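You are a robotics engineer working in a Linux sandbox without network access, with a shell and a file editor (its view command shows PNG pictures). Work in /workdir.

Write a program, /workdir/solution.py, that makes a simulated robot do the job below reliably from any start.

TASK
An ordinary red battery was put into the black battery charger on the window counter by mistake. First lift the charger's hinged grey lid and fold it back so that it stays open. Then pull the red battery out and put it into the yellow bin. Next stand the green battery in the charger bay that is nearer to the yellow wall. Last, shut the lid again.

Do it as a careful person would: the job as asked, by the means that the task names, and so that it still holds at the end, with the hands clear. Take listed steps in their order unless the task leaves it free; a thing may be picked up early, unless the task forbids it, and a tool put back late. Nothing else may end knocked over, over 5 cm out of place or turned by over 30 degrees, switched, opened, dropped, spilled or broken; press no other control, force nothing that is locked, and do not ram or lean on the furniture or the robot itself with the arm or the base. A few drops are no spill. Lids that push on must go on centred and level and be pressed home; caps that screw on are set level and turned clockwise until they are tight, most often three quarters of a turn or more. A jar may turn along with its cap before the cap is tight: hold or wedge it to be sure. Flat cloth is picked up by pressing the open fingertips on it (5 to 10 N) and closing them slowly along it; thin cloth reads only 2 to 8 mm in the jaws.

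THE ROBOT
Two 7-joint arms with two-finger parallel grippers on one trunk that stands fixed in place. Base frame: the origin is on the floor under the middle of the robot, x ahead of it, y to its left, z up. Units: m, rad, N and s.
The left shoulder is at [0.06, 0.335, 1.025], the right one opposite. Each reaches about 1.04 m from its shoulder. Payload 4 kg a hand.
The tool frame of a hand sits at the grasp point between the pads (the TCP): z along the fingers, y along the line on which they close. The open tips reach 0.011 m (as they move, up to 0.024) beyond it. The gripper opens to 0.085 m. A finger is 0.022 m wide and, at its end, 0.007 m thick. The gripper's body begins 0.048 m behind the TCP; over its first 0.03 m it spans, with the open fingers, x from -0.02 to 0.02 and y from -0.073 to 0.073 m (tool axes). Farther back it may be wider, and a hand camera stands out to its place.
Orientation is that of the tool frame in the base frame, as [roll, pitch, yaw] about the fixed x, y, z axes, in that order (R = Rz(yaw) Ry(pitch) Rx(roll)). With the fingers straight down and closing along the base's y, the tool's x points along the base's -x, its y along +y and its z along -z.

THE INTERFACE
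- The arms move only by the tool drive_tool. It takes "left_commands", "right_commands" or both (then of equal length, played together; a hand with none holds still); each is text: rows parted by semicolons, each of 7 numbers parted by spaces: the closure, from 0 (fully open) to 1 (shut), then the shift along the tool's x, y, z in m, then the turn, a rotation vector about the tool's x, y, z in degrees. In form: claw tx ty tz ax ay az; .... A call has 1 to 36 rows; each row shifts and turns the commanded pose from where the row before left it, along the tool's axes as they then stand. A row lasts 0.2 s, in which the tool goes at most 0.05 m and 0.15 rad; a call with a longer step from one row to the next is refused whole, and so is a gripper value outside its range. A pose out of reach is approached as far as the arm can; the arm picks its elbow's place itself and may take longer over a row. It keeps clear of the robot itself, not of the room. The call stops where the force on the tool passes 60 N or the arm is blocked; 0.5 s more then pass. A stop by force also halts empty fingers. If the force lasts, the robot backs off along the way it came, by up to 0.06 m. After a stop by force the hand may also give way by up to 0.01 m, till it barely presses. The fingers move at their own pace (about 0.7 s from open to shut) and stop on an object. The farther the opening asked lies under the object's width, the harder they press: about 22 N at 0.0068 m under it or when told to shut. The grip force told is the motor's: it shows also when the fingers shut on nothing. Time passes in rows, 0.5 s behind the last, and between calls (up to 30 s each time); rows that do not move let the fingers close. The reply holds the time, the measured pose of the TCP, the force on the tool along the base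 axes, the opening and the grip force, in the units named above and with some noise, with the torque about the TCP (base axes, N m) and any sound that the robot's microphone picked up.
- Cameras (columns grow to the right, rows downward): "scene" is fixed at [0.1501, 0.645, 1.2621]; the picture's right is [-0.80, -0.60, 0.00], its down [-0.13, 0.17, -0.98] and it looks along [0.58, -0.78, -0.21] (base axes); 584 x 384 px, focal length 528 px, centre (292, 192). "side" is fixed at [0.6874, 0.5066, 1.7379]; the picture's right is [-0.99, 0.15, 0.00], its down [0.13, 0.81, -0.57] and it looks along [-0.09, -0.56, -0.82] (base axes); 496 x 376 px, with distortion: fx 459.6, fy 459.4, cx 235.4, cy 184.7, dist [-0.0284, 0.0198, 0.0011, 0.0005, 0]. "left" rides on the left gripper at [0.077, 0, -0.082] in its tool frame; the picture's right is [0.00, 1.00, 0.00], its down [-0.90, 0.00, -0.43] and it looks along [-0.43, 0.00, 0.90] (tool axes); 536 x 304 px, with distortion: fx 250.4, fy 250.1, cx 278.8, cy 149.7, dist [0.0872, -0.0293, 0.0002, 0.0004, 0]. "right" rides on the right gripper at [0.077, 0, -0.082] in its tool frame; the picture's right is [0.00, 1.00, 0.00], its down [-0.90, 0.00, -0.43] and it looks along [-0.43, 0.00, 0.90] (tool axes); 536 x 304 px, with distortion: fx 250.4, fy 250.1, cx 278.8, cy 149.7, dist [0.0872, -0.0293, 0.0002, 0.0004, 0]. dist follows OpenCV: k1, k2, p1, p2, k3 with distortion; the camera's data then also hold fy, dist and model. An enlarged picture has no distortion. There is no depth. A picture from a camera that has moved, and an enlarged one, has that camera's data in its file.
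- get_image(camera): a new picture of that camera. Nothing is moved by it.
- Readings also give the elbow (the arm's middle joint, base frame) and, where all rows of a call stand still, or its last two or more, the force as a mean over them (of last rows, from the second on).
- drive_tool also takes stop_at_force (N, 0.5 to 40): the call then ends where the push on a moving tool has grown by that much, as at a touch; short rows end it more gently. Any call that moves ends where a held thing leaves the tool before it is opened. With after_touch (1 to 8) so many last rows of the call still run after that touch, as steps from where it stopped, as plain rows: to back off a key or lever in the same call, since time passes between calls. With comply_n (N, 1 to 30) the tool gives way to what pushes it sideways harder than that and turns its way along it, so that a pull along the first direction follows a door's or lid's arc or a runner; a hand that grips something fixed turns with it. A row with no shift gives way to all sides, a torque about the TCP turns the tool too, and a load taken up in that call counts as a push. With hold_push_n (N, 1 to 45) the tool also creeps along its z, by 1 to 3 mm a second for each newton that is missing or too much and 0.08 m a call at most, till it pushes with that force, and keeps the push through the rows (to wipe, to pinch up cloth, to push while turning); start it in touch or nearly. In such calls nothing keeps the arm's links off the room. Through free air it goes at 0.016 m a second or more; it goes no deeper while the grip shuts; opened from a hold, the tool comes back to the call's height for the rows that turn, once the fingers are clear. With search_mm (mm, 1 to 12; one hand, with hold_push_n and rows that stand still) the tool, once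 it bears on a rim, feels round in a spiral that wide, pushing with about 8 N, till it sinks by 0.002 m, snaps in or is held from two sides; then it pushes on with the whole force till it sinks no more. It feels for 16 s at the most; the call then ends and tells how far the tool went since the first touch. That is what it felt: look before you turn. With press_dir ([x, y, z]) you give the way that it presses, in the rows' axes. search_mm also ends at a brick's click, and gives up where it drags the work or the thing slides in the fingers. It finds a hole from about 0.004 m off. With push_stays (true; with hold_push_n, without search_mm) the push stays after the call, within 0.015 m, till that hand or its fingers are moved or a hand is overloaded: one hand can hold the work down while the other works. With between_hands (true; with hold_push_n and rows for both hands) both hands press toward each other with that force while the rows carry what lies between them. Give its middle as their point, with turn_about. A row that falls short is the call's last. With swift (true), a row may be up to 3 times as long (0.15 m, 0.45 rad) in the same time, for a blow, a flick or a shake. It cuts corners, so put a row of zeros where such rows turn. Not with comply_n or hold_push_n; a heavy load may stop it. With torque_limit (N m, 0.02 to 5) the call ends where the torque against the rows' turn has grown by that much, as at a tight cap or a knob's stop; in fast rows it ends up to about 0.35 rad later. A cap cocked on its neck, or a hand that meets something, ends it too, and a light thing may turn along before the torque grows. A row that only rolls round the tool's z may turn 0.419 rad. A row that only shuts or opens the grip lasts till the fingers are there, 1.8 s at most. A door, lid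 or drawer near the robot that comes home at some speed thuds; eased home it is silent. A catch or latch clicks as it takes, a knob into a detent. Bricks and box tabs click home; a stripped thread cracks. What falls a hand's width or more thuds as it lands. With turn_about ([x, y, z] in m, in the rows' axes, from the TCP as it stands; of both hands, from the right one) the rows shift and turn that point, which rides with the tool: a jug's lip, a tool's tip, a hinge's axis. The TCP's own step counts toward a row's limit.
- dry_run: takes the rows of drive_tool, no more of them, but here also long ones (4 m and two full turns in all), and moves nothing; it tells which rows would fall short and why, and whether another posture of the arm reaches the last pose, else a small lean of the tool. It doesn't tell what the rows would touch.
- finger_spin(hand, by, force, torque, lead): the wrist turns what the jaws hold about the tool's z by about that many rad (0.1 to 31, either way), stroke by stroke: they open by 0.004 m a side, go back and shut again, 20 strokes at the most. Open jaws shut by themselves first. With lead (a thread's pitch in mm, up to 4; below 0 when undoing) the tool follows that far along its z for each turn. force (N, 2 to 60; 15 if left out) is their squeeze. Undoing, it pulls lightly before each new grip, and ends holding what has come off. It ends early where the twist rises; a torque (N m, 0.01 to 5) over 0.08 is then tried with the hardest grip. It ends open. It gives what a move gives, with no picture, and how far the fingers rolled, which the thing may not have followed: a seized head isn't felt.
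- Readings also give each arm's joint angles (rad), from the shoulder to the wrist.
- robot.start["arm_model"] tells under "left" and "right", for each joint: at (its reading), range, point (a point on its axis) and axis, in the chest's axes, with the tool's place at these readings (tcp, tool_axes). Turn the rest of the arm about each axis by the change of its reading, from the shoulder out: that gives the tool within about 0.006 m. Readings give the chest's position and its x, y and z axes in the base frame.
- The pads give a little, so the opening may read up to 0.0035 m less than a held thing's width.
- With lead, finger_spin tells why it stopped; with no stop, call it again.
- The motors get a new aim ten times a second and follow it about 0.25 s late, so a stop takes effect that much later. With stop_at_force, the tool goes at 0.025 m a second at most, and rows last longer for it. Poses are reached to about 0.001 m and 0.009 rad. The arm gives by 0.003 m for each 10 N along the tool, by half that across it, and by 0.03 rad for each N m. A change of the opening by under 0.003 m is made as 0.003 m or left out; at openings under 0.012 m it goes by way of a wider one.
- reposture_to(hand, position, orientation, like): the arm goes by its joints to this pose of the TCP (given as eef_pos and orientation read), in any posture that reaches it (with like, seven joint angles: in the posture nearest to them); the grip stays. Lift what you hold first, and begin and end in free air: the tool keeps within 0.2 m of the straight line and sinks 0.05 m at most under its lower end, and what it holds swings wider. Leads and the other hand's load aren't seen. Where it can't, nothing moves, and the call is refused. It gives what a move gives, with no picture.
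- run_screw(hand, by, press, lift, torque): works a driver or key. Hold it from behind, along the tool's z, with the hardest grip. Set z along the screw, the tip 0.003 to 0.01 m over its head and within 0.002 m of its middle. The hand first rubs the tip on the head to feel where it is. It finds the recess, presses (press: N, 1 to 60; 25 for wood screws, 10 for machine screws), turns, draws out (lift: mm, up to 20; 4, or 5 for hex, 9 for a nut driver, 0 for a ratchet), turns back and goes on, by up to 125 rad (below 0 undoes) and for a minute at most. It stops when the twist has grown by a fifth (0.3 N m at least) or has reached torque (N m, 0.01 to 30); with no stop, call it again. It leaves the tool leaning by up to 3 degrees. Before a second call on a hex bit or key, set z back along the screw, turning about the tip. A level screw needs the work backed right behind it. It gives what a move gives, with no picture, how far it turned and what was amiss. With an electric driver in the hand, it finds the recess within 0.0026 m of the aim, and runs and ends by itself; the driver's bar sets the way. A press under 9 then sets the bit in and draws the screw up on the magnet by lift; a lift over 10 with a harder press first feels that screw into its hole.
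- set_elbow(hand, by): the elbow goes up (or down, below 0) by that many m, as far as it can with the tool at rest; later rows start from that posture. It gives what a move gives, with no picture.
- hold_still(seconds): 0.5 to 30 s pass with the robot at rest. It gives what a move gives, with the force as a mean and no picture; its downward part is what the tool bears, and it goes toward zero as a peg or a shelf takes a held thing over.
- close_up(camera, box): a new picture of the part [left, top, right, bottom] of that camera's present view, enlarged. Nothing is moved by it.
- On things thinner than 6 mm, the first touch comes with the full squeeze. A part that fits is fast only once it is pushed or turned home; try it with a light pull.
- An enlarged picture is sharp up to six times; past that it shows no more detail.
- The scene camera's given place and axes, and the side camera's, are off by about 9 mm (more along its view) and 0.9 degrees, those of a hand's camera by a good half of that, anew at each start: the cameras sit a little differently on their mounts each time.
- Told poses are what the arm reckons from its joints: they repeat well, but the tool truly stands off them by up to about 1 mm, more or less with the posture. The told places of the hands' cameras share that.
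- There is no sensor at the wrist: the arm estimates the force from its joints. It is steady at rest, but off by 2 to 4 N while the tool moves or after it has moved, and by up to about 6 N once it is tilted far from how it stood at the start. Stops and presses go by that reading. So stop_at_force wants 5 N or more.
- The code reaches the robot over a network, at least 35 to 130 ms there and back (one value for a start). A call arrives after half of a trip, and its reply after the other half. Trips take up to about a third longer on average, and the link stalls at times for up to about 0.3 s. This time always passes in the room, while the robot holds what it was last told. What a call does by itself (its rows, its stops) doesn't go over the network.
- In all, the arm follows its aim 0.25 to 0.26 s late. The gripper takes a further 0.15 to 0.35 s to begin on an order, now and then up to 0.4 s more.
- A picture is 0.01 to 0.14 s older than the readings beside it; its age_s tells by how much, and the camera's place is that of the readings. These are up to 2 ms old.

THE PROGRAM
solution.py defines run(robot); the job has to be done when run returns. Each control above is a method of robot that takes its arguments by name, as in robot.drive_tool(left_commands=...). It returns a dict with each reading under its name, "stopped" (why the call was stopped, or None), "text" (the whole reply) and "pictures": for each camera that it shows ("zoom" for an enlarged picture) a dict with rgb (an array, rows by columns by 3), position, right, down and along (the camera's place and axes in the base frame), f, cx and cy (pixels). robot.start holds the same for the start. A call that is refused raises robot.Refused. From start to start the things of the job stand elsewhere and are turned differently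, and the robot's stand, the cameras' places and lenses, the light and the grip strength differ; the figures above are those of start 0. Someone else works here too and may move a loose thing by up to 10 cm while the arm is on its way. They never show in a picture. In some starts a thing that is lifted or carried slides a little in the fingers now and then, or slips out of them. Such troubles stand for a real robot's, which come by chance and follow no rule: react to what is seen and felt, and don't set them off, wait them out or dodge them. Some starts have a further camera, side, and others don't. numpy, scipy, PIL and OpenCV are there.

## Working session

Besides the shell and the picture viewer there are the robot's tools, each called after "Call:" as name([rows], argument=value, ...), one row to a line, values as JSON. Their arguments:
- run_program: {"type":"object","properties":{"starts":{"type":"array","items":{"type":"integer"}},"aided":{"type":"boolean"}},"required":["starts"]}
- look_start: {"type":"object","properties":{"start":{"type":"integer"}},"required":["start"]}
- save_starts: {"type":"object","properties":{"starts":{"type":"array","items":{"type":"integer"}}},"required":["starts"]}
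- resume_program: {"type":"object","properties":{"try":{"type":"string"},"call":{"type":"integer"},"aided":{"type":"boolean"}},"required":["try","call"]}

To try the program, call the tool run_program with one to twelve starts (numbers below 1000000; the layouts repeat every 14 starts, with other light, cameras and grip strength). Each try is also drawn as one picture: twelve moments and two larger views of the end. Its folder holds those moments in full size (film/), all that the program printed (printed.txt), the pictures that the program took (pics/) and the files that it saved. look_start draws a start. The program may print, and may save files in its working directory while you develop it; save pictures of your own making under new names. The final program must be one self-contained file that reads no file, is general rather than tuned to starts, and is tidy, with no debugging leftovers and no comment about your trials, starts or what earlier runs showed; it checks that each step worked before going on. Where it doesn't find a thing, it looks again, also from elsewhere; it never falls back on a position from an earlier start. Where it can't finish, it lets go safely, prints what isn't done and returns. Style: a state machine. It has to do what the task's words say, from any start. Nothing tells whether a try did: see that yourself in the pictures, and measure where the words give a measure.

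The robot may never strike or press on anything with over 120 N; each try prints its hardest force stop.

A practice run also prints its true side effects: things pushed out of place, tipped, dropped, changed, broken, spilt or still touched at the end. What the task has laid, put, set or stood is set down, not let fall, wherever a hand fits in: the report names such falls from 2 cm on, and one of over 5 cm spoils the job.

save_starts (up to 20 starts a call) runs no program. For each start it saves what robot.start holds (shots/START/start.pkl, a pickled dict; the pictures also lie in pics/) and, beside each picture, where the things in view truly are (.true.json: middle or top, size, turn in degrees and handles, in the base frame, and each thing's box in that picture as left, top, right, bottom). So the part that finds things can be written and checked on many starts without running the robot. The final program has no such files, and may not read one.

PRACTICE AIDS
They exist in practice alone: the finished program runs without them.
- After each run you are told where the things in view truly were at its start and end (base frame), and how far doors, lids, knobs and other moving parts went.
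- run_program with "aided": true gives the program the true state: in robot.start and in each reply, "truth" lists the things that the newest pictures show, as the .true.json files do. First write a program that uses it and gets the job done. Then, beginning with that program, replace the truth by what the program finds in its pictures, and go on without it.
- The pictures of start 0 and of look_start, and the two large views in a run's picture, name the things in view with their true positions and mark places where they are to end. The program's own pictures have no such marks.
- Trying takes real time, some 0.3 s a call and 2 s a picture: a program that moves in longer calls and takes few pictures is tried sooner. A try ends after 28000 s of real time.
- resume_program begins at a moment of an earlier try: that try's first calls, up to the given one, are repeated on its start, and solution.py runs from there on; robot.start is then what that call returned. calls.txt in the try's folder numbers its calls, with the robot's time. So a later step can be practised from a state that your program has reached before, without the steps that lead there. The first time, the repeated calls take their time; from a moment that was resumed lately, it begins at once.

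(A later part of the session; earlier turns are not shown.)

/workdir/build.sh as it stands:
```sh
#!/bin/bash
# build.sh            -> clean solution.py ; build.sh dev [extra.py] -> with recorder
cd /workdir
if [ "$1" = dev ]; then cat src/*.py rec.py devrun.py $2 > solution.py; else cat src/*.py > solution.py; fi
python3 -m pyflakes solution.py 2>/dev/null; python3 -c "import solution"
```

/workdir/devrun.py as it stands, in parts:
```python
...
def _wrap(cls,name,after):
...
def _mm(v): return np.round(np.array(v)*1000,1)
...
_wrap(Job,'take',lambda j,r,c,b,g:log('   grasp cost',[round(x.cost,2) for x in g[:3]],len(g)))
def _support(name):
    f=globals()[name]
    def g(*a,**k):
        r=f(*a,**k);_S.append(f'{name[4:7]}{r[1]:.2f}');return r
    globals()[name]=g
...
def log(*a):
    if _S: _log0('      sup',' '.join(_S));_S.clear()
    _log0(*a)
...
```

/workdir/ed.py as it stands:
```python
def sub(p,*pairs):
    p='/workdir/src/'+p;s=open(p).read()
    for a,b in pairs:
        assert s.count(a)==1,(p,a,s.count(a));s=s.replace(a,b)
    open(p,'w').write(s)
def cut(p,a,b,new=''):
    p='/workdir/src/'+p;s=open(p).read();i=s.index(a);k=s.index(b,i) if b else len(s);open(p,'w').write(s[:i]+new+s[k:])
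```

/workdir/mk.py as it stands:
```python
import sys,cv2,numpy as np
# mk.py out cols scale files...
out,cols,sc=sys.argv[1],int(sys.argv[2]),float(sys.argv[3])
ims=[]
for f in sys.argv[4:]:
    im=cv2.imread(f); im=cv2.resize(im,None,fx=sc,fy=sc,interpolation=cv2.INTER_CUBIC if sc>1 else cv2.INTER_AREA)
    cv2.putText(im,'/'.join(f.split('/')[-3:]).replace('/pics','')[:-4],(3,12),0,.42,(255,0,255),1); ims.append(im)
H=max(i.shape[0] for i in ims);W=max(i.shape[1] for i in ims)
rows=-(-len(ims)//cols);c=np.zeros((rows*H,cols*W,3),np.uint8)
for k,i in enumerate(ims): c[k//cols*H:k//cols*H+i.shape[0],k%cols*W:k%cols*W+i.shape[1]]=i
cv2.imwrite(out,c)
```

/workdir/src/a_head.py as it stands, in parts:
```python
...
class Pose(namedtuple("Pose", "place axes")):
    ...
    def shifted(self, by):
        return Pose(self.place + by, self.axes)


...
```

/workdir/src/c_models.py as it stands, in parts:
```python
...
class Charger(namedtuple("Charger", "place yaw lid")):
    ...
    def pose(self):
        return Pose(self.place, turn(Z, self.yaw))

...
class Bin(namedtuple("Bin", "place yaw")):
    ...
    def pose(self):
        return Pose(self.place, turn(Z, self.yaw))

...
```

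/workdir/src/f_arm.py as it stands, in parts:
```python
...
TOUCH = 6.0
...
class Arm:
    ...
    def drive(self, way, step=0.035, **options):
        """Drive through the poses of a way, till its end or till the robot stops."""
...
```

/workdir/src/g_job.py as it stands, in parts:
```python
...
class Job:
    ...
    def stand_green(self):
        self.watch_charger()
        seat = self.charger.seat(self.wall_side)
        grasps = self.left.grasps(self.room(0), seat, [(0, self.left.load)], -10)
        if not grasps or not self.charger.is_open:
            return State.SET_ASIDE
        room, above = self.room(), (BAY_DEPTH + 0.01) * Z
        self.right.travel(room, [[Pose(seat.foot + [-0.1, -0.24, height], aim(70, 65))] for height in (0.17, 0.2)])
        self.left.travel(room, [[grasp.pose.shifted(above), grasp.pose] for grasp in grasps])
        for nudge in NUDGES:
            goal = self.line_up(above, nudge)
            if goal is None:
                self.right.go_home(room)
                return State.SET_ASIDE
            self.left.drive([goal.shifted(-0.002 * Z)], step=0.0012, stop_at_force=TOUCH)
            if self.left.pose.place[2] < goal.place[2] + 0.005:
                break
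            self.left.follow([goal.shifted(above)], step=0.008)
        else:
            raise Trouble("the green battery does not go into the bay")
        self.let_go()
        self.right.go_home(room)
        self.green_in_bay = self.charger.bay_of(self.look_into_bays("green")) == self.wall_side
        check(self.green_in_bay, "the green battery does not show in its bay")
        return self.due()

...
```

View /workdir/v/a.png

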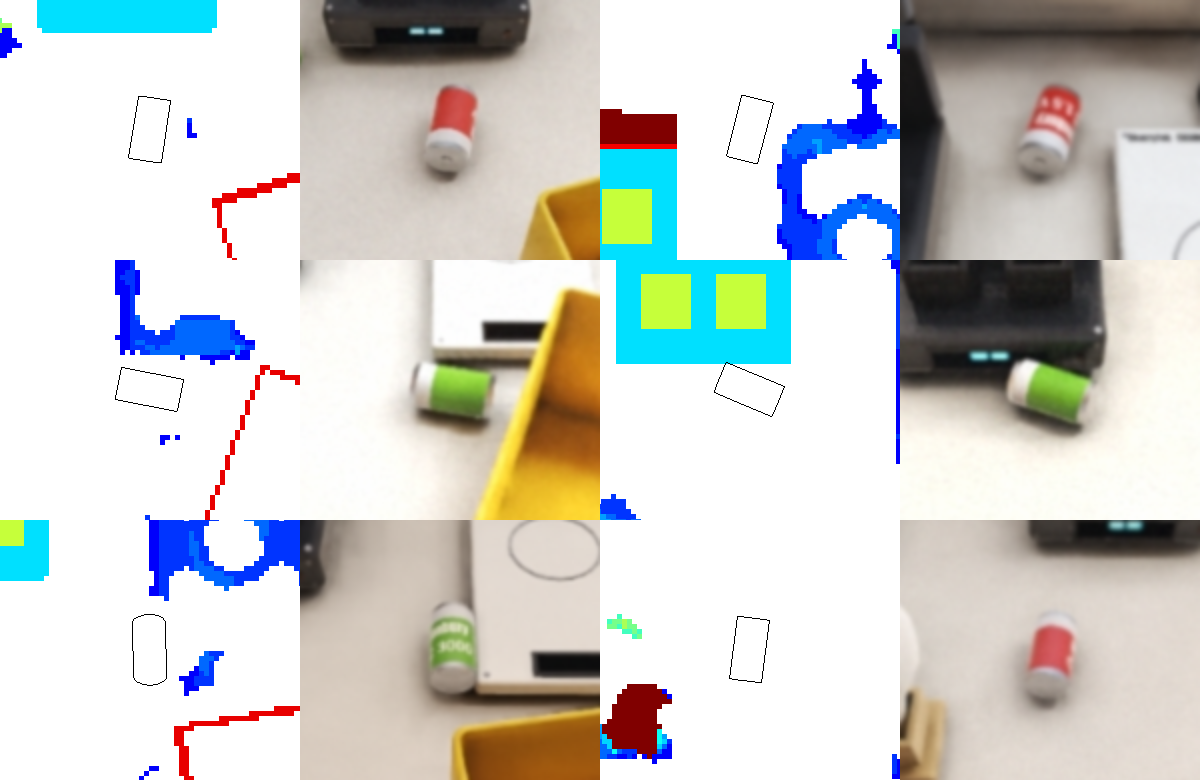

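```bash
cd /workdir && ./build.sh dev && cat > lg.sh <<'EOF'
#!/bin/bash
# lg.sh run  -> condensed log
grep -v "^   dry 'every" $1/log.txt | sed -E 's/ q\[[^]]*\]//; s/ e\[[^]]*\]//' | cut -c1-${2:-170}
EOF
cat > sm.sh <<'EOF'
#!/bin/bash
for d in "$@"; do echo "#### $d"; grep -E "^(==|!!|   (charger|battery|held|bin|grasp|spots)|devlog)|fall short|stopped|heard" $d/log.txt | sed -E 's/ q\[[^]]*\]//; s/ e\[[^]]*\]//; s/np.float64//g; s/array//g' | cut -c1-${W:-170}; done
EOF
chmod +x lg.sh sm.sh
```

```text
(no output)
```

Call:
run_program(starts=[4], aided=true)

```text
start 4: the program ran to its end; ended at 185 s after 152 calls; force stops 0; side effects: none; picture: runs/009_start4/film.png
truly, at the start (base frame, m): battery charger lid middle [0.853, 0.12, 0.973], turned to -0.0 degrees (shut 0.0, open 100.0); battery middle [0.838, 0.15, 0.94], turned 0.0 degrees; parts bin middle [0.584, -0.139, 0.925], turned 9.0 degrees; rechargeable battery middle [0.649, 0.126, 0.905], turned 46.0 degrees; battery charger first bay top [0.838, 0.15, 0.915], turned -90.0 degrees; light bulb middle [0.618, 0.26, 0.945], turned -90.0 degrees; light bulb middle [0.618, 0.35, 0.945], turned -90.0 degrees; hard disk middle [0.598, -0.4, 0.965], turned -90.0 degrees
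truly, at the end (base frame, m): battery charger lid middle [0.853, 0.12, 0.973], turned to -0.0 degrees (shut 0.0, open 100.0); battery middle [0.598, -0.138, 0.897], turned -104.0 degrees; parts bin middle [0.584, -0.139, 0.925], turned 9.0 degrees; rechargeable battery middle [0.839, 0.151, 0.94], turned 45.0 degrees; battery charger first bay top [0.838, 0.15, 0.915], turned -90.0 degrees; light bulb middle [0.618, 0.35, 0.945], turned -90.0 degrees; light bulb middle [0.618, 0.26, 0.945], turned -90.0 degrees; light bulb middle [0.618, 0.44, 0.945], turned -90.0 degrees; hard disk middle [0.598, -0.4, 0.965], turned -90.0 degrees; bulb rack middle [0.618, 0.35, 0.897], turned -90.0 degrees; disk stand middle [0.598, -0.4, 0.911], turned -90.0 degrees
truly, parts that move: battery charger lid turns from 0 (shut) to 100 (open) degrees: -0 at the start, -0 to 99.7 on the way, -0 at the end; bulb tester test switch turns from -28 (shut) to 28 (open) degrees: -28 at the start, -28 to -28 on the way, -28 at the end; camera head turns from -90 (shut) to 90 (open) degrees: -0 at the start, -0 to -0 on the way, -0 at the end; camera recorder left key slides from 0 (shut) to 3 (open) mm: -0 at the start, -0 to -0 on the way, -0 at the end; window counter first drawer slides from 0 (shut) to 335 (open) mm: 0 at the start, 0 to 0 on the way, 0 at the end; window counter second drawer slides from 0 (shut) to 335 (open) mm: 0 at the start, 0 to 0 on the way, 0 at the end; camera recorder right key slides from 0 (shut) to 3 (open) mm: -0 at the start, -0 to -0 on the way, -0 at the end; camera recorder record key slides from 0 (shut) to 3 (open) mm: -0 at the start, -0 to -0 on the way, -0 at the end
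Done: the red battery is in the bin, the green one in the charger, and the lid is shut.
```

```bash
cd /workdir && ./lg.sh runs/009_start4 150 | awk 'NR>8' | grep -v " survey " | head -150
```

```text
      sup cha0.83 cha0.60 cha0.55
   spots {'red': [[0.816, 0.156, 0.955], [0.852, 0.15, 0.919]], 'green': [[0.642, 0.126, 0.895], [0.636, 0.156, 0.943], [0.624, 0.102, 0.943]]} decoys
== open_lid
50.0 openlid l [0.58   0.3805 1.2199] t42 h2 F[-1.2, -0.6, 2.1] o0.0 g30.4   
52.9 openlid l [0.682  0.1204 1.0796] t55 h-0 F[0.2, 1.1, 0.4] o0.0 g31.4   
      sup cha0.96 cha0.53 cha0.53
   charger [0.4 0.7 0.1] -0.0 lid -0.2 -0.0
55.3 openlid l [0.7368 0.0934 0.9795] t65 h24 F[-1.2, -0.1, -1.5] o0.0 g30.7   
      sup cha0.98
   charger [-0.1  0.4 -0. ] -0.3 lid -0.1 -0.0
56.9 openlid l [0.7343 0.0905 0.9793] t65 h24 F[-0.8, 0.7, 1.0] o0.0 g30.6   
57.6 openlid l [0.7351 0.0914 0.9792] t65 h24 F[-0.6, 0.9, 0.6] o0.0 g30.6   
60.1 openlid l [0.7776 0.1102 0.958 ] t65 h24 F[-1.2, -0.7, 1.7] o0.0 g31.0  {'stop_at_force': 10} 
68.2 openlid l [0.8872 0.1088 1.078 ] t65 h24 F[-0.6, -0.1, 0.0] o0.0 g30.9  {'stop_at_force': 20} 
69.2 openlid l [0.8457 0.0905 1.0994] t65 h24 F[-1.5, 0.3, 1.0] o0.0 g30.5   
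71.7 openlid l [0.6819 0.1213 1.078 ] t55 h-0 F[-0.3, 0.1, 2.8] o0.0 g30.4   
      sup cha0.95 cha0.95 cha0.95
   charger [1.1 0.7 0.1] 0.0 lid 97.3 99.7
== take_red
73.5 takered l [0.6803 0.1218 1.0806] t55 h-0 F[-1.3, -0.3, 1.1] o0.0 g30.6   
      sup cha0.95 cha0.95 cha0.95
   charger [0.9 0.4 0.2] -0.0 lid 98.1 99.7
      sup bat0.96
   battery red (array([0.8376, 0.1499, 0.9402]), array([0., 0., 1.])) (array([-0.4, -0.1,  0.2]), 0)
75.1 takered l [0.6805 0.1218 1.0802] t55 h-0 F[-1.3, -0.3, 1.0] o0.0499 g0.1   
77.2 takered l [0.8244 0.1529 1.0154] t45 h-10 F[0.4, -0.2, 2.0] o0.0499 g0.1   
      sup bat0.82
78.0 takered l [0.8244 0.1518 1.0153] t45 h-10 F[-0.2, 0.6, 0.9] o0.0499 g0.1   
78.7 takered l [0.8251 0.1525 1.0161] t45 h-10 F[1.0, -0.6, -0.6] o0.0499 g0.0   
79.5 takered l [0.8257 0.1517 1.0169] t45 h-10 F[-0.4, -1.4, 0.8] o0.0499 g0.0   
82.6 takered l [0.824  0.1516 0.9651] t45 h-10 F[-0.9, -0.1, 1.6] o0.0499 g0.2  {'stop_at_force': 6.0} 
      sup bat0.97
84.5 takered l [0.8244 0.152  0.9652] t45 h-10 F[-1.7, -1.2, 1.7] o0.0255 g41.0   
86.5 takered l [0.825  0.1517 1.016 ] t45 h-10 F[0.4, 0.8, -0.5] o0.0255 g40.2   
   grasp cost [np.float64(0.28), np.float64(0.35), np.float64(0.45)] 78
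== bin_red
90.6 binred l [ 0.4707 -0.0963  1.1161] t39 h-20 F[0.5, -0.7, -1.4] o0.0255 g40.5   
   bin [ 0.5836 -0.1382  0.88  ] 9.2 moved 1.6 [-0.4  0.8]
92.7 binred l [ 0.5857 -0.1394  1.0611] t15 h-15 F[-0.8, -1.5, -0.6] o0.0255 g40.8   
   bin [ 0.5837 -0.1385  0.88  ] 8.4 moved 1.7 [-0.3  0.5]
97.7 binred l [ 0.5843 -0.1388  0.9532] t15 h-16 F[0.9, -0.4, 0.7] o0.0255 g40.6  {'stop_at_force': 6.0} 
101.1 binred l [ 0.5851 -0.1387  0.9408] t15 h-16 F[1.1, -0.4, -0.3] o0.0255 g40.8  {'stop_at_force': 6.0} ["stopped in row 14 (left hand): the force 
102.4 binred l [ 0.5851 -0.1387  0.9408] t15 h-15 F[1.2, -0.4, -0.9] o0.0452 g0.0   
104.2 binred l [ 0.5846 -0.1392  0.9916] t15 h-15 F[0.3, -1.7, 0.0] o0.0452 g0.0   
105.5 binred l [ 0.5854 -0.1385  0.9913] t15 h-15 F[0.8, -1.0, 1.4] o0.0853 g0.1   
107.3 binred l [ 0.5253 -0.1039  1.1273] t20 h-30 F[1.5, -1.1, 1.0] o0.0853 g0.1   
== take_green
110.0 takegreen l [0.6806 0.1213 1.0799] t55 h-0 F[-1.6, -0.7, 0.5] o0.0853 g0.1   
      sup cha0.93 cha0.93 cha0.95
   charger [ 0.2  0.8 -0.2] 0.0 lid 97.8 99.7
      sup bat0.07 bat0.26
   battery green None 
112.4 takegreen l [0.5221 0.0266 1.0339] t50 h40 F[0.1, 0.5, 1.5] o0.0853 g0.0   
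114.5 takegreen l [0.4862 0.1263 1.0331] t50 h-0 F[0.9, -0.6, 1.9] o0.0853 g0.0   
117.2 takegreen l [0.5231 0.2272 1.0337] t50 h-40 F[1.6, -0.5, 1.7] o0.0853 g0.1   
      sup bat0.84 bat0.40
   battery green (array([0.6493, 0.1265, 0.905 ]), array([0., 0., 1.])) (array([0.3, 0.5, 0. ]), 0)
122.7 takegreen l [0.5232 0.2271 1.0334] t50 h-40 F[0.8, -0.1, 0.6] o0.0505 g0.1   
124.9 takegreen l [0.6369 0.1292 0.9805] t45 h-10 F[0.3, -1.2, 2.3] o0.0505 g0.1   
      sup bat0.96
125.8 takegreen l [0.6362 0.1282 0.9807] t45 h-10 F[0.2, -1.1, 2.1] o0.0505 g0.1   
126.5 takegreen l [0.6361 0.1292 0.9803] t45 h-10 F[-1.0, -0.8, 1.7] o0.0505 g0.1   
127.2 takegreen l [0.6371 0.1282 0.9811] t45 h-10 F[0.3, -0.8, 0.6] o0.0505 g0.0   
130.4 takegreen l [0.6355 0.1281 0.9295] t45 h-10 F[-1.4, -0.6, 1.4] o0.0505 g0.1  {'stop_at_force': 6.0} 
      sup bat0.89
131.8 takegreen l [0.6358 0.128  0.9302] t45 h-10 F[-1.9, -0.4, 1.6] o0.0261 g40.6   
133.8 takegreen l [0.6375 0.1289 0.9806] t45 h-10 F[0.4, -1.3, -0.3] o0.0261 g40.6   
   grasp cost [np.float64(0.68), np.float64(0.78), np.float64(0.78)] 96
== stand_green
135.4 standgreen l [0.6804 0.1217 1.0794] t55 h0 F[-0.6, 0.0, 0.1] o0.0261 g40.5   
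      sup cha1.00 cha1.00 cha1.00
   charger [0.9 0.3 0.2] -0.0 lid 98.0 99.7
139.5 standgreen r [ 0.7402 -0.09    1.0849] t70 h65 F[-2.2, -1.0, -0.3] o0.04 g0.1   
142.1 standgreen l [0.8258 0.152  0.9983] t45 h-10 F[0.0, 0.0, 0.4] o0.0261 g40.4   
      sup cha1.00
   charger [ 0.1  0.4 -0.2] -0.1 lid 99.0 99.7
      sup cha0.80 bat0.67 bat0.62 bat0.61 bat0.41
   held: foot-bay [ 1.7 -0.8 34.6] [-0.8 -0. ] hold [-7.1  0.  26.8] (array([ 0.6, -0.4,  1.3]), 1)
143.4 standgreen l [0.8244 0.1527 0.9957] t44 h-10 F[-0.3, -0.3, 1.4] o0.0261 g41.2   
144.1 standgreen l [0.8244 0.1532 0.9954] t44 h-10 F[-0.6, -0.7, 1.9] o0.0261 g40.8   
144.9 standgreen l [0.826  0.1529 0.9959] t44 h-11 F[-0.4, -1.5, -0.5] o0.0261 g40.8   
151.2 standgreen l [0.8254 0.153  0.9653] t44 h-10 F[-0.1, -0.5, 3.6] o0.0261 g40.9  {'stop_at_force': 6.0} 
152.3 standgreen l [0.8249 0.1533 0.9632] t44 h-10 F[0.0, -0.5, 1.6] o0.0464 g0.0   
153.9 standgreen l [0.8248 0.1528 1.014 ] t44 h-10 F[0.9, -0.9, 0.9] o0.0464 g0.1   
158.0 standgreen r [ 0.3566 -0.3987  1.218 ] t20 h98 F[-1.1, 0.7, 1.3] o0.04 g0.1   
160.1 standgreen l [0.6801 0.1215 1.0789] t55 h-0 F[0.2, -0.7, -1.1] o0.0464 g0.1   
      sup cha0.95 cha0.98 cha0.98
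   charger [ 0.1  0.3 -0. ] -0.0 lid 98.8 99.7
      sup bat0.96
   battery green (array([0.8382, 0.1504, 0.94  ]), array([0., 0., 1.])) (array([-0.8, -0.6, -0. ]), 0)
== shut_lid
162.2 shutlid l [0.6811 0.1211 1.0782] t55 h0 F[0.1, 0.0, 1.2] o0.0 g33.0   
163.0 shutlid l [0.6802 0.1206 1.0794] t55 h0 F[-0.7, 0.3, 1.8] o0.0 g32.9   
      sup cha0.96 cha0.96 cha0.96
   charger [1.  0.5 0.2] 0.0 lid 98.1 99.7
166.8 shutlid l [0.926  0.1191 1.1128] t62 h-12 F[-0.5, -1.0, 1.3] o0.0 g32.9   
174.7 shutlid l [0.8003 0.1229 1.008 ] t62 h-12 F[0.5, -2.2, 1.4] o0.0 g32.3  {'stop_at_force': 20} 
178.2 shutlid l [0.8016 0.1241 0.9976] t62 h-12 F[-0.7, 0.2, 5.2] o0.0 g31.1  {'stop_at_force': 6.0} ['heard: thud']
179.1 shutlid l [0.8013 0.1244 1.0131] t62 h-12 F[0.9, -1.0, 0.9] o0.0 g33.4   
== shut_lid
179.9 shutlid l [0.8015 0.1244 1.0134] t62 h-12 F[0.6, -0.8, 1.2] o0.0 g32.8   
181.9 shutlid l [0.6808 0.1214 1.0797] t55 h0 F[0.5, 0.2, -0.4] o0.0 g32.8   
      sup cha0.99 cha0.52 cha0.86
   charger [0.9 0.3 0.3] -0.0 lid -0.2 -0.0
185.3 shutlid l [0.4594 0.3194 1.2198] t50 h0 F[-0.4, 0.6, 1.1] o0.0 g33.2   
```

View /workdir/runs/009_start4/film.png

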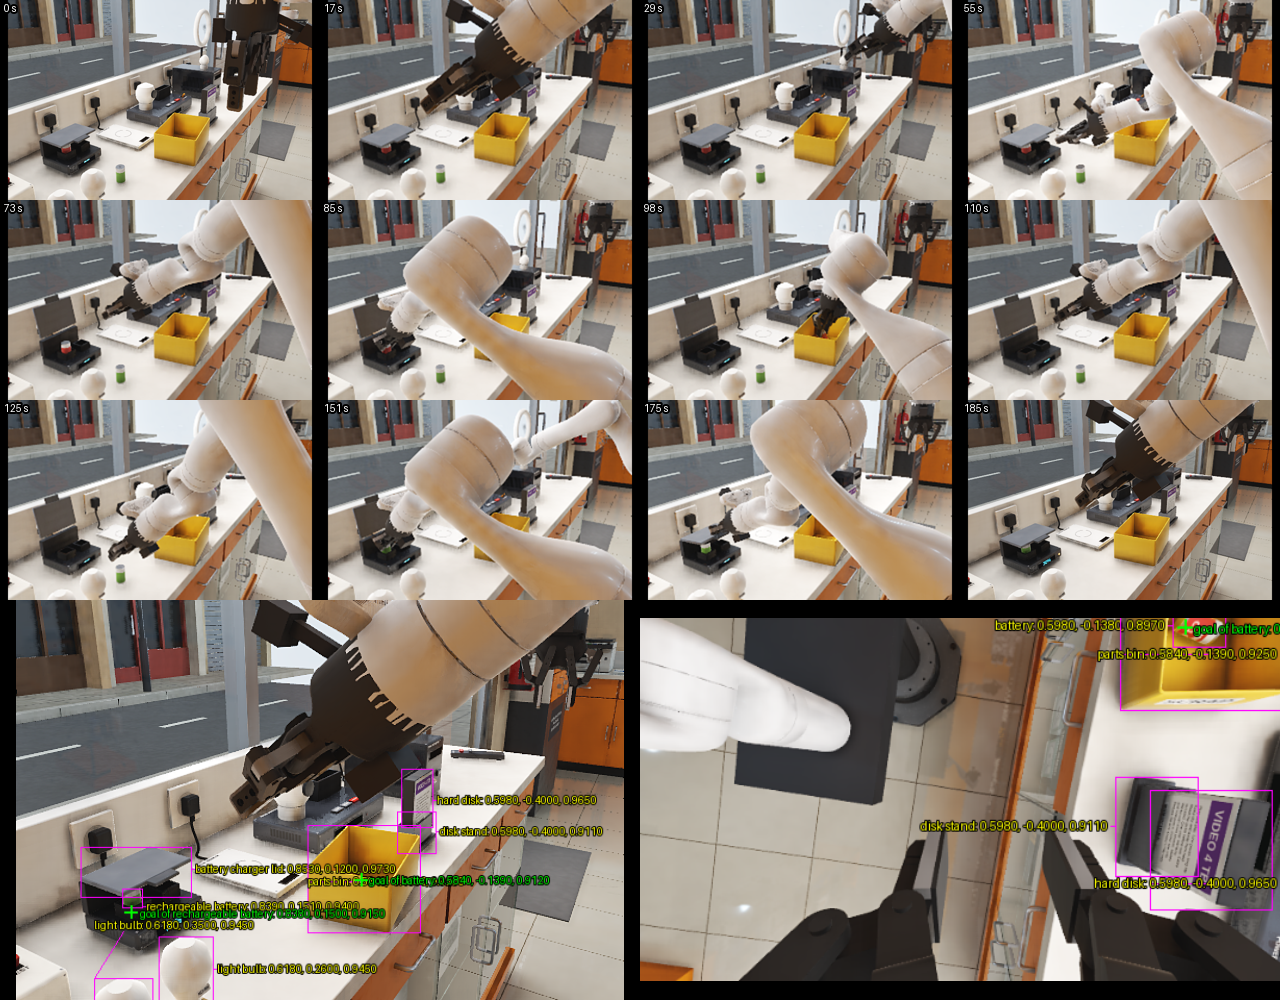

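```bash
cd /workdir && python3 - <<'EOF'
from ed import *
sub('g_job.py',("self.left.drive([goal.shifted(-0.002 * Z)], step=0.0012, stop_at_force=TOUCH)","self.left.drive([goal.shifted(above), goal.shifted(-0.0035 * Z)], step=0.0012, stop_at_force=TOUCH)"))
s=open('devrun.py').read()
s=s.replace("def _support(name):","""_wrap(Arm,'drive',lambda a,r,way:log('      err',_mm(a.pose.place-way[-1].place),np.degrees(Rotation.from_matrix(a.pose.axes@way[-1].axes.T).as_rotvec()).round(1)))
def _support(name):""")
open('devrun.py','w').write(s)
EOF
./build.sh dev
```

```text
(no output)
```

Call:
run_program(starts=[24,21,25,0], aided=true)

```text
start 24: the program ran to its end; ended at 432 s after 401 calls; force stops 0; side effects: none; picture: runs/010_start24/film.png
truly, at the start (base frame, m): battery charger lid middle [0.903, 0.07, 0.973], turned to -0.0 degrees (shut 0.0, open 100.0); battery middle [0.888, 0.1, 0.94], turned 0.0 degrees; parts bin middle [0.611, -0.112, 0.925], turned -172.0 degrees; rechargeable battery middle [0.736, 0.224, 0.905], turned 34.0 degrees; battery charger first bay top [0.888, 0.1, 0.915], turned -90.0 degrees; light bulb middle [0.668, 0.21, 0.945], turned -90.0 degrees; light bulb middle [0.668, 0.3, 0.945], turned -90.0 degrees
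truly, at the end (base frame, m): battery charger lid middle [0.903, 0.07, 0.973], turned to -0.0 degrees (shut 0.0, open 100.0); battery middle [0.617, -0.116, 0.897], turned 76.0 degrees; parts bin middle [0.611, -0.112, 0.925], turned -172.0 degrees; rechargeable battery middle [0.888, 0.098, 0.94], turned -35.0 degrees; battery charger first bay top [0.888, 0.1, 0.915], turned -90.0 degrees; light bulb middle [0.668, 0.3, 0.945], turned -90.0 degrees; light bulb middle [0.668, 0.39, 0.945], turned -90.0 degrees; light bulb middle [0.668, 0.21, 0.945], turned -90.0 degrees; hard disk middle [0.648, -0.45, 0.965], turned -90.0 degrees; bulb rack middle [0.668, 0.3, 0.897], turned -90.0 degrees; disk stand middle [0.648, -0.45, 0.911], turned -90.0 degrees
truly, parts that move: battery charger lid turns from 0 (shut) to 100 (open) degrees: -0 at the start, -0 to 99.5 on the way, -0 at the end; camera head turns from -90 (shut) to 90 (open) degrees: -0 at the start, -0 to -0 on the way, -0 at the end; bulb tester test switch turns from -28 (shut) to 28 (open) degrees: -28 at the start, -28 to -28 on the way, -28 at the end; window counter first drawer slides from 0 (shut) to 335 (open) mm: 0 at the start, 0 to 0 on the way, 0 at the end; window counter second drawer slides from 0 (shut) to 335 (open) mm: 0 at the start, 0 to 0 on the way, 0 at the end; camera recorder left key slides from 0 (shut) to 3 (open) mm: -0 at the start, -0 to -0 on the way, -0 at the end; camera recorder right key slides from 0 (shut) to 3 (open) mm: -0 at the start, -0 to -0 on the way, -0 at the end
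TAKE_GREEN: the green battery is not to be seen
TAKE_GREEN: the green battery is not to be seen
TAKE_GREEN: the green battery is not where it was
Done: the red battery is in the bin, the green one in the charger, and the lid is shut.

start 21: the program ran to its end; ended at 364 s after 325 calls; force stops 0; side effects: none; picture: runs/010_start21/film.png
truly, at the start (base frame, m): battery charger lid middle [0.853, 0.17, 0.973], turned to -0.0 degrees (shut 0.0, open 100.0); battery middle [0.838, 0.2, 0.94], turned 0.0 degrees; parts bin middle [0.591, -0.081, 0.925], turned 178.0 degrees; rechargeable battery middle [0.796, 0.295, 0.905], turned -69.0 degrees; battery charger first bay top [0.838, 0.2, 0.915], turned -90.0 degrees; light bulb middle [0.618, 0.31, 0.945], turned -90.0 degrees; light bulb middle [0.618, 0.4, 0.945], turned -90.0 degrees; hard disk middle [0.598, -0.35, 0.965], turned -90.0 degrees; bulb rack middle [0.618, 0.4, 0.897], turned -90.0 degrees; light bulb middle [0.618, 0.49, 0.945], turned -90.0 degrees; disk stand middle [0.598, -0.35, 0.911], turned -90.0 degrees
truly, at the end (base frame, m): battery charger lid middle [0.853, 0.17, 0.973], turned to -0.0 degrees (shut 0.0, open 100.0); battery middle [0.601, -0.08, 0.897], turned 89.0 degrees; parts bin middle [0.591, -0.081, 0.925], turned 178.0 degrees; rechargeable battery middle [0.839, 0.199, 0.94], turned -110.0 degrees; light bulb middle [0.618, 0.31, 0.945], turned -90.0 degrees; light bulb middle [0.618, 0.4, 0.945], turned -90.0 degrees; hard disk middle [0.598, -0.35, 0.965], turned -90.0 degrees; light bulb middle [0.618, 0.49, 0.945], turned -90.0 degrees; bulb rack middle [0.618, 0.4, 0.897], turned -90.0 degrees; disk stand middle [0.598, -0.35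, 0.911], turned -90.0 degrees
truly, parts that move: battery charger lid turns from 0 (shut) to 100 (open) degrees: -0 at the start, -0 to 99.1 on the way, -0 at the end; bulb tester test switch turns from -28 (shut) to 28 (open) degrees: -28 at the start, -28 to -28 on the way, -28 at the end; camera head turns from -90 (shut) to 90 (open) degrees: -0 at the start, -0 to -0 on the way, -0 at the end; camera recorder left key slides from 0 (shut) to 3 (open) mm: -0 at the start, -0 to -0 on the way, -0 at the end; camera recorder right key slides from 0 (shut) to 3 (open) mm: -0 at the start, -0 to -0 on the way, -0 at the end; window counter first drawer slides from 0 (shut) to 335 (open) mm: 0 at the start, 0 to 0 on the way, 0 at the end; window counter second drawer slides from 0 (shut) to 335 (open) mm: 0 at the start, 0 to 0 on the way, 0 at the end; camera recorder record key slides from 0 (shut) to 3 (open) mm: -0 at the start, -0 to -0 on the way, -0 at the end
TAKE_GREEN: the green battery is not to be seen
TAKE_GREEN: the green battery is not to be seen
Done: the red battery is in the bin, the green one in the charger, and the lid is shut.

start 25: the program ran to its end; ended at 621 s after 640 calls; force stops 0; side effects: none; picture: runs/010_start25/film.png
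truly, at the start (base frame, m): battery charger lid middle [0.853, 0.12, 0.973], turned to -0.0 degrees (shut 0.0, open 100.0); battery middle [0.838, 0.15, 0.94], turned 0.0 degrees; parts bin middle [0.588, -0.179, 0.925], turned -172.0 degrees; rechargeable battery middle [0.772, 0.27, 0.905], turned 37.0 degrees; battery charger first bay top [0.838, 0.15, 0.915], turned -90.0 degrees; light bulb middle [0.618, 0.26, 0.945], turned -90.0 degrees; light bulb middle [0.618, 0.35, 0.945], turned -90.0 degrees; light bulb middle [0.618, 0.44, 0.945], turned -90.0 degrees; bulb rack middle [0.618, 0.35, 0.897], turned -90.0 degrees; hard disk middle [0.598, -0.4, 0.965], turned -90.0 degrees
truly, at the end (base frame, m): battery charger lid middle [0.907, 0.12, 1.027], turned to 98.8 degrees (shut 0.0, open 100.0); battery middle [0.578, -0.18, 0.909], turned 14.0 degrees; parts bin middle [0.588, -0.179, 0.925], turned -172.0 degrees; rechargeable battery middle [0.772, 0.27, 0.905], turned 37.0 degrees; battery charger first bay top [0.838, 0.15, 0.915], turned -90.0 degrees; light bulb middle [0.618, 0.35, 0.945], turned -90.0 degrees; light bulb middle [0.618, 0.26, 0.945], turned -90.0 degrees; light bulb middle [0.618, 0.44, 0.945], turned -90.0 degrees; hard disk middle [0.598, -0.4, 0.965], turned -90.0 degrees; bulb rack middle [0.618, 0.35, 0.897], turned -90.0 degrees; disk stand middle [0.598, -0.4, 0.911], turned -90.0 degrees; cable pack middle [0.418, 0.734, 1.343], turned 0.0 degrees
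truly, parts that move: battery charger lid turns from 0 (shut) to 100 (open) degrees: -0 at the start, -0 to 98.8 on the way, 98.8 at the end; bulb tester test switch turns from -28 (shut) to 28 (open) degrees: -28 at the start, -28 to -28 on the way, -28 at the end; camera head turns from -90 (shut) to 90 (open) degrees: -0 at the start, -0 to -0 on the way, -0 at the end; camera recorder left key slides from 0 (shut) to 3 (open) mm: -0 at the start, -0 to -0 on the way, -0 at the end; window counter first drawer slides from 0 (shut) to 335 (open) mm: 0 at the start, 0 to 0 on the way, 0 at the end; window counter second drawer slides from 0 (shut) to 335 (open) mm: 0 at the start, 0 to 0 on the way, 0 at the end; camera recorder right key slides from 0 (shut) to 3 (open) mm: -0 at the start, -0 to -0 on the way, -0 at the end; camera recorder record key slides from 0 (shut) to 3 (open) mm: -0 at the start, -0 to -0 on the way, -0 at the end
BIN_RED: the battery slipped out of the fingers
TAKE_RED: the red battery is not to be seen
TAKE_RED: the red battery is not to be seen
TAKE_RED: the red battery is not to be seen
TAKE_RED: the red battery is not to be seen
TAKE_RED: the red battery is not to be seen
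TAKE_RED: the red battery is not to be seen
TAKE_RED: the red battery is not to be seen
Not done: put the red battery into the bin; stand the green battery in its bay; shut the lid.

start 0: the program ran to its end; ended at 668 s after 646 calls; force stops 0; side effects: none; picture: runs/010_start0/film.png
truly, at the start (base frame, m): battery charger lid middle [0.903, 0.12, 0.973], turned to -0.0 degrees (shut 0.0, open 100.0); battery middle [0.888, 0.15, 0.94], turned 0.0 degrees; parts bin middle [0.627, -0.043, 0.925], turned -163.0 degrees; rechargeable battery middle [0.829, 0.221, 0.905], turned -85.0 degrees; battery charger first bay top [0.888, 0.15, 0.915], turned -90.0 degrees; light bulb middle [0.668, 0.26, 0.945], turned -90.0 degrees; light bulb middle [0.668, 0.35, 0.945], turned -90.0 degrees; light bulb middle [0.668, 0.44, 0.945], turned -90.0 degrees; bulb rack middle [0.668, 0.35, 0.897], turned -90.0 degrees
truly, at the end (base frame, m): battery charger lid middle [0.957, 0.12, 1.027], turned to 99.4 degrees (shut 0.0, open 100.0); battery middle [0.612, -0.042, 0.909], turned 13.0 degrees; parts bin middle [0.627, -0.043, 0.925], turned -163.0 degrees; rechargeable battery middle [0.829, 0.221, 0.905], turned -85.0 degrees; battery charger first bay top [0.888, 0.15, 0.915], turned -90.0 degrees; light bulb middle [0.668, 0.35, 0.945], turned -90.0 degrees; light bulb middle [0.668, 0.26, 0.945], turned -90.0 degrees; light bulb middle [0.668, 0.44, 0.945], turned -90.0 degrees; hard disk middle [0.648, -0.4, 0.965], turned -90.0 degrees; bulb rack middle [0.668, 0.35, 0.897], turned -90.0 degrees; disk stand middle [0.648, -0.4, 0.911], turned -90.0 degrees
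truly, parts that move: battery charger lid turns from 0 (shut) to 100 (open) degrees: -0 at the start, -0 to 99.4 on the way, 99.4 at the end; camera head turns from -90 (shut) to 90 (open) degrees: -0 at the start, -0 to -0 on the way, -0 at the end; bulb tester test switch turns from -28 (shut) to 28 (open) degrees: -28 at the start, -28 to -28 on the way, -28 at the end; window counter first drawer slides from 0 (shut) to 335 (open) mm: 0 at the start, 0 to 0 on the way, 0 at the end; window counter second drawer slides from 0 (shut) to 335 (open) mm: 0 at the start, 0 to 0 on the way, 0 at the end; camera recorder left key slides from 0 (shut) to 3 (open) mm: -0 at the start, -0 to -0 on the way, -0 at the end; camera recorder right key slides from 0 (shut) to 3 (open) mm: -0 at the start, -0 to -0 on the way, -0 at the end
BIN_RED: the red battery does not show in the bin
TAKE_RED: the red battery is not to be seen
TAKE_RED: the red battery is not to be seen
TAKE_RED: the red battery is not to be seen
TAKE_RED: the red battery is not to be seen
TAKE_RED: the red battery is not to be seen
TAKE_RED: the red battery is not to be seen
TAKE_RED: the red battery is not to be seen
Not done: put the red battery into the bin; stand the green battery in its bay; shut the lid.
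```

```bash
cd /workdir && W=210 ./sm.sh runs/010_start24 | tail -n +8 | grep -v "^   charger" | head -60; W=210 ./sm.sh runs/010_start21 | grep -E "spots|battery|held|!!|stopp"; grep -B12 -A3 "slipped" runs/010_start25/log.txt | grep -v dry | cut -c1-130,190-330 | head -16; ls runs/010_start21 | grep takegreen.png | tr '\n' ' '; ls runs/010_start24 | grep takegreen.png | tr '\n' ' ';ls runs/010_start0 | grep binred.png | tr '\n' ' '
```

```text
== take_red
   battery red (([0.8863, 0.0997, 0.9396]), ([0., 0., 1.])) (([-1.7, -0.3, -0.4]), 0)
   grasp cost [(0.3), (0.33), (0.47)] 53
== bin_red
   bin [ 0.6083 -0.1116  0.88  ] 7.5 moved 2.6 [-2.7  0.4]
   bin [ 0.6097 -0.1119  0.88  ] 7.7 moved 1.8 [-1.3  0.1]
109.8 binred l [ 0.6097 -0.1119  0.9406] t15 h-15 F[1.6, -1.9, 0.1] o0.0257 g21.6  {'stop_at_force': 6.0} ["stopped in row 14 (left hand): the force on the tool changed by as much as was asked; the commanded po
== take_green
   battery green None 
!! search the green battery is not to be seen
!! take_green the green battery is not to be seen
== recover
== survey
   spots {'red': [[0.618, -0.114, 0.895], [0.6, -0.084, 0.943], [0.594, -0.048, 0.979], [0.48, 0.072, 0.895], [0.594, -0.108, 0.991]], 'green': [[0.732, 0.222, 0.895], [0.714, 0.192, 0.931], [0.708, 0.246, 0.94
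== take_green
   battery green None 
!! search the green battery is not to be seen
!! take_green the green battery is not to be seen
== recover
== survey
   spots {'red': [[0.612, -0.114, 0.895], [0.606, -0.084, 0.943], [0.6, -0.048, 0.979], [0.768, 0.348, 0.967], [0.6, -0.12, 0.979]], 'green': [[0.732, 0.222, 0.895], [0.714, 0.192, 0.931], [0.69, 0.162, 0.967]]
== take_green
   battery green None 
   battery green (([0.7364, 0.2248, 0.905 ]), ([0., 0., 1.])) (([0.4, 0.8, 0. ]), 0)
!! take the green battery is not where it was
!! take_green the green battery is not where it was
== recover
== survey
   spots {'red': [[0.618, -0.114, 0.895], [0.606, -0.084, 0.943], [0.6, -0.048, 0.979], [0.492, 0.048, 0.895]], 'green': [[0.732, 0.15, 0.895], [0.708, 0.126, 0.943], [0.678, 0.102, 0.979]]} decoys 10 wall 1 le
== take_green
   battery green None 
   battery green (([0.7373, 0.1526, 0.905 ]), ([0., 0., 1.])) (([ 0.3, -0.4,  0. ]), 0)
   grasp cost [(3.33), (3.62), (4.21)] 8
== stand_green
   held: foot-bay [-2.6  0.5 31.4] [ 6.3 -1.3] hold [-11.1  -0.1  26.9] (([-1.1, -0.4, -0.2]), 0)
   held: foot-bay [ 1.3 -0.7 32.5] [-2.1  0.5] hold [-9.8 -0.6 26.6] (([-1.2,  0.5,  0.1]), 7)
351.3 standgreen l [0.8756 0.1032 0.9865] t50 h-10 F[3.2, -1.3, 0.4] o0.0259 g21.7  {'stop_at_force': 6.0} ["stopped in row 15 (left hand): the force on the tool changed by as much as was asked; the commanded p
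   held: foot-bay [ 0.3 -0.1 32.7] [-0.1  0.2] hold [-9.2  0.5 26.2] (([-0.7, -0.6,  2.2]), 5)
358.2 standgreen l [0.8747 0.1034 0.9865] t50 h-10 F[1.5, 0.0, 2.1] o0.0259 g21.8  {'stop_at_force': 6.0} ["stopped in row 12 (left hand): the force on the tool changed by as much as was asked; the commanded po
   held: foot-bay [-0.7  0.1 29.5] [ 1.9 -0.3] hold [-11.   -0.   27.6] (([-0.9,  0.5, -0.1]), 5)
364.6 standgreen l [0.8744 0.1029 0.9854] t52 h-10 F[2.1, -0.3, 0.5] o0.0259 g21.6  {'stop_at_force': 6.0} ["stopped in row 17 (left hand): the force on the tool changed by as much as was asked; the commanded p
   held: foot-bay [ 2.  -0.1 32.7] [-1.   0.2] hold [-10.7   0.2  27.4] (([-0.6, -0.3,  0.1]), 6)
372.3 standgreen l [0.8745 0.1033 0.9863] t50 h-10 F[1.6, -1.4, 0.6] o0.0259 g21.7  {'stop_at_force': 6.0} ["stopped in row 16 (left hand): the force on the tool changed by as much as was asked; the commanded p
   held: foot-bay [-1.2 -0.4 31.6] [1.1 0.1] hold [-10.3  -0.   26.6] (([-0.7,  0.2,  0.1]), 5)
380.1 standgreen l [0.8735 0.1046 0.9853] t52 h-11 F[1.0, 0.6, 0.2] o0.0259 g21.9  {'stop_at_force': 6.0} ["stopped in row 15 (left hand): the force on the tool changed by as much as was asked; the commanded po
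   held: foot-bay [ 0.2  1.6 31.4] [-0.4  0.3] hold [-10.5   0.2  27. ] (([-0.9,  0.2, -0.1]), 6)
   held: foot-bay [ 3.6 -2.1 31.9] [-4.6  0.9] hold [-8.8  0.5 27.9] (([ 0.7, -0.3,  0.3]), 5)
   held: foot-bay [-0.3 -1.  31.2] [-0.1  0.2] hold [-9.1 -0.9 27.6] (([ 0.7, -0.4,  0.8]), 0)
   battery green (([0.8866, 0.0983, 0.9396]), ([0., 0., 1.])) (([-1.4,  0.3, -0.4]), 0)
== shut_lid
424.5 shutlid l [0.8481 0.0735 0.9965] t67 h-12 F[2.4, -0.3, 5.5] o0.0 g12.0  {'stop_at_force': 6.0} ['heard: thud']
== shut_lid
   spots {'red': [[0.828, 0.204, 0.943], [0.864, 0.198, 0.907]], 'green': [[0.792, 0.294, 0.895], [0.768, 0.264, 0.931], [0.75, 0.234, 0.967]]} decoys 10 wall 1 level 0.88
   battery red (([0.8377, 0.2003, 0.9401]), ([0., 0., 1.])) (([-0.3,  0.3,  0.1]), 0)
107.3 binred l [ 0.5929 -0.0815  0.9413] t15 h0 F[0.3, -0.6, 1.9] o0.0255 g25.5  {'stop_at_force': 6.0} ["stopped in row 13 (left hand): the force on the tool changed by as much as was asked; the commanded pose
   battery green None 
!! search the green battery is not to be seen
!! take_green the green battery is not to be seen
   spots {'red': [[0.6, -0.078, 0.895], [0.594, -0.054, 0.943], [0.582, -0.018, 0.979]], 'green': [[0.792, 0.294, 0.895], [0.768, 0.264, 0.931], [0.75, 0.234, 0.967]]} decoys 10 wall 1 level 0.88
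   battery green None 
!! search the green battery is not to be seen
!! take_green the green battery is not to be seen
   spots {'red': [[0.606, -0.078, 0.895], [0.594, -0.06, 0.943], [0.492, 0.12, 0.895]], 'green': [[0.792, 0.288, 0.895], [0.774, 0.258, 0.931], [0.762, 0.306, 0.943]]} decoys 10 wall 1 level 0.88
   battery green None 
   battery green (([0.7963, 0.2955, 0.905 ]), ([0., 0., 1.])) (([0.3, 0.5, 0. ]), 0)
   held: foot-bay [-0.   1.3 32.3] [ 3.2 -0.7] hold [-8.7 -0.4 27.5] (([-0.7,  0.8, -0.7]), 1)
   held: foot-bay [-0.5 -0.6 31.3] [-0.3  0.1] hold [-8.6 -0.4 27.4] (([-0.2,  1.3,  0. ]), 4)
302.8 standgreen l [0.8267 0.2028 0.9866] t44 h-10 F[0.7, 1.6, 2.5] o0.0255 g25.6  {'stop_at_force': 6.0} ["stopped in row 15 (left hand): the force on the tool changed by as much as was asked; the commanded po
   held: foot-bay [ 0.2 -0.2 31.8] [0.2 0.1] hold [-8.5  0.1 27. ] (([-0.6,  0.5, -0.3]), 3)
310.4 standgreen l [0.8265 0.2028 0.9869] t43 h-10 F[-2.4, 0.8, 0.5] o0.0255 g25.9  {'stop_at_force': 6.0} ["stopped in row 15 (left hand): the force on the tool changed by as much as was asked; the commanded p
   held: foot-bay [-0.   0.4 31.3] [-0.1  0.2] hold [-8.5 -0.5 27.5] (([0.2, 1.6, 0.3]), 3)
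317.3 standgreen l [0.8276 0.2026 0.9872] t43 h-10 F[-0.1, 0.4, 1.6] o0.0255 g25.6  {'stop_at_force': 6.0} ["stopped in row 16 (left hand): the force on the tool changed by as much as was asked; the commanded p
   held: foot-bay [ 0.8  0.4 31.2] [0.5 0.1] hold [-8.3 -0.8 27.1] (([-0.6,  0.4, -0.9]), 3)
   battery green (([0.8385, 0.1991, 0.94  ]), ([0., 0., 1.])) (([-0.5,  0.1, -0. ]), 0)
356.9 shutlid l [0.8019 0.1735 0.9976] t62 h-12 F[0.3, -0.4, 2.9] o0.0 g16.3  {'stop_at_force': 6.0} ['heard: thud', "stopped in row 14 (left hand): the force on the tool changed by as much as was asked; the co
      err [-1.  -0.2  0.9] [ 0.  -0.1  0. ]
   grasp cost [np.float64(0.28), np.float64(0.34), np.float64(0.45)] 77
== bin_red
92.7 binred l [ 0.4746 -0.1353  1.1147] t40 h-20 F[-0.3, -1.0, -0.5] o0.0252 g36.3 q[ 0.5  0.5 -1.   1.4  1.1  1.2 -1.3] e[0.25 0.
      err [ 0.7 -0.3 -0.5] [-0.  -0.3  0.2]
   bin [ 0.5868 -0.1787  0.88  ] 8.4 moved 2.7 [-1.2  0.3]
95.0 binred l [ 0.582  -0.1791  1.0599] t25 h-1 F[-0.9, 0.4, -1.4] o0.0252 g36.9 q[ 0.8  1.  -0.8  0.4  1.   1.6 -1. ] e[0.32 0.09
      err [-1.  -0.4 -0.7] [-0.2  0.2 -0.1]
   bin [ 0.5873 -0.1773  0.88  ] 7.4 moved 3.3 [-0.7  1.7]
99.4 binred l [ 0.5832 -0.1783  0.9638] t25 h0 F[-0.6, -1.2, 0.4] o0.0 g26.6 q[ 0.7  1.  -0.8  0.8  1.1  1.4 -1.2] e[0.34 0.12 1.2the held thing left the tool; the commanded pose is now the measured one']
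!! drive the battery slipped out of the fingers
!! bin_red the battery slipped out of the fingers
== recover
103.7 recover l [ 0.5835 -0.1777  1.2184] t38 h-19 F[-1.1, -0.9, -0.7] o0.0 g27.2 q[ 0.7  0.8 -0.8  0.5  1.   1.5 -1.1] e[0.28 0.1
      err [ 0.3  0.6 -0.4] [-0.1  0.1 -0.1]
k025_takegreen.png k026_takegreen.png k027_takegreen.png k028_takegreen.png k029_takegreen.png k030_takegreen.png k031_takegreen.png k032_takegreen.png k033_takegreen.png k034_takegreen.png k047_takegreen.png k048_takegreen.png k049_takegreen.png k050_takegreen.png k051_takegreen.png k052_takegreen.png k053_takegreen.png k054_takegreen.png k055_takegreen.png k068_takegreen.png k069_takegreen.png k070_takegreen.png k071_takegreen.png k072_takegreen.png k073_takegreen.png k074_takegreen.png k025_takegreen.png k026_takegreen.png k027_takegreen.png k028_takegreen.png k029_takegreen.png k030_takegreen.png k031_takegreen.png k032_takegreen.png k045_takegreen.png k046_takegreen.png k047_takegreen.png k048_takegreen.png k049_takegreen.png k050_takegreen.png k051_takegreen.png k052_takegreen.png k065_takegreen.png k066_takegreen.png k067_takegreen.png k068_takegreen.png k069_takegreen.png k082_takegreen.png k083_takegreen.png k084_takegreen.png k085_takegreen.png k086_takegreen.png k087_takegreen.png k022_binred.png k023_binred.png k024_binred.png 
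```

```bash
cd /workdir && python3 mk.py v/a.png 3 0.8 runs/010_start21/k02[789]_takegreen.png runs/010_start24/k02[789]_takegreen.png runs/010_start21/k07[234]_takegreen.png runs/010_start0/k024_binred.png runs/010_start21/k024_binred.png runs/010_start24/k024_binred.png; grep -A22 -m1 "battery green None" runs/010_start21/log.txt | grep -E "sup|takegreen" | cut -c1-100;grep -A22 -m1 "battery green None" runs/010_start24/log.txt | grep -E "sup|takegreen" | cut -c1-100
```

```text
118.2 takegreen l [0.6458 0.2111 1.0208] t55 h30 F[1.2, 0.3, 0.1] o0.0851 g0.1 q[ 0.2  0.6 -0.5  1.7
122.2 takegreen l [0.6737 0.3958 1.0337] t50 h-40 F[1.2, -0.6, 2.0] o0.0851 g0.0 q[-1.1  1.3 -1.8  1
      sup bat0.17 bat0.21
126.5 takegreen l [0.6475 0.1636 1.0685] t50 h40 F[0.5, 1.2, -1.8] o0.0851 g0.1 q[ 0.4  0.6 -0.4  1.
128.6 takegreen l [0.6112 0.2656 1.0697] t50 h0 F[-1.1, -0.9, -1.3] o0.0851 g0.1 q[-0.3  0.2 -0.6  2
131.1 takegreen l [0.6499 0.3647 1.0707] t50 h-40 F[-2.2, -1.5, 0.7] o0.0851 g0.0 q[-1.2  1.  -1.7  
134.6 takegreen l [0.6298 0.1347 1.106 ] t50 h40 F[2.5, 1.2, -1.6] o0.0851 g0.0 q[ 0.5  0.6 -0.4  1.
137.3 takegreen l [0.5948 0.2339 1.1057] t50 h0 F[-0.6, -0.2, 1.6] o0.0851 g0.1 q[-0.2  0.1 -0.5  1.
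122.3 takegreen l [0.6137 0.0742 1.0694] t50 h50 F[1.0, 0.2, -0.3] o0.0853 g0.1 q[ 0.6  0.8 -0.6  1.
124.5 takegreen l [0.6311 0.1777 1.1236] t25 h10 F[0.5, -1.6, -3.0] o0.0853 g0.1 q[-0.2  0.6 -1.   1
127.5 takegreen l [0.682  0.2853 1.1142] t30 h-70 F[0.1, 0.3, 1.0] o0.0853 g0.0 q[-0.5  1.  -1.5  0.
131.7 takegreen l [0.5641 0.0754 1.1049] t50 h40 F[1.5, 1.2, -1.5] o0.0853 g0.0 q[ 0.5  0.6 -0.7  1.
134.0 takegreen l [0.5403 0.1757 1.1191] t45 h0 F[1.3, -0.6, -1.5] o0.0853 g0.0 q[-0.5  0.1 -1.1  1.
136.1 takegreen l [0.5098 0.1448 1.0763] t60 h10 F[1.5, 0.9, -0.5] o0.0853 g0.0 q[ 0.2  0.2 -0.8  2.
```

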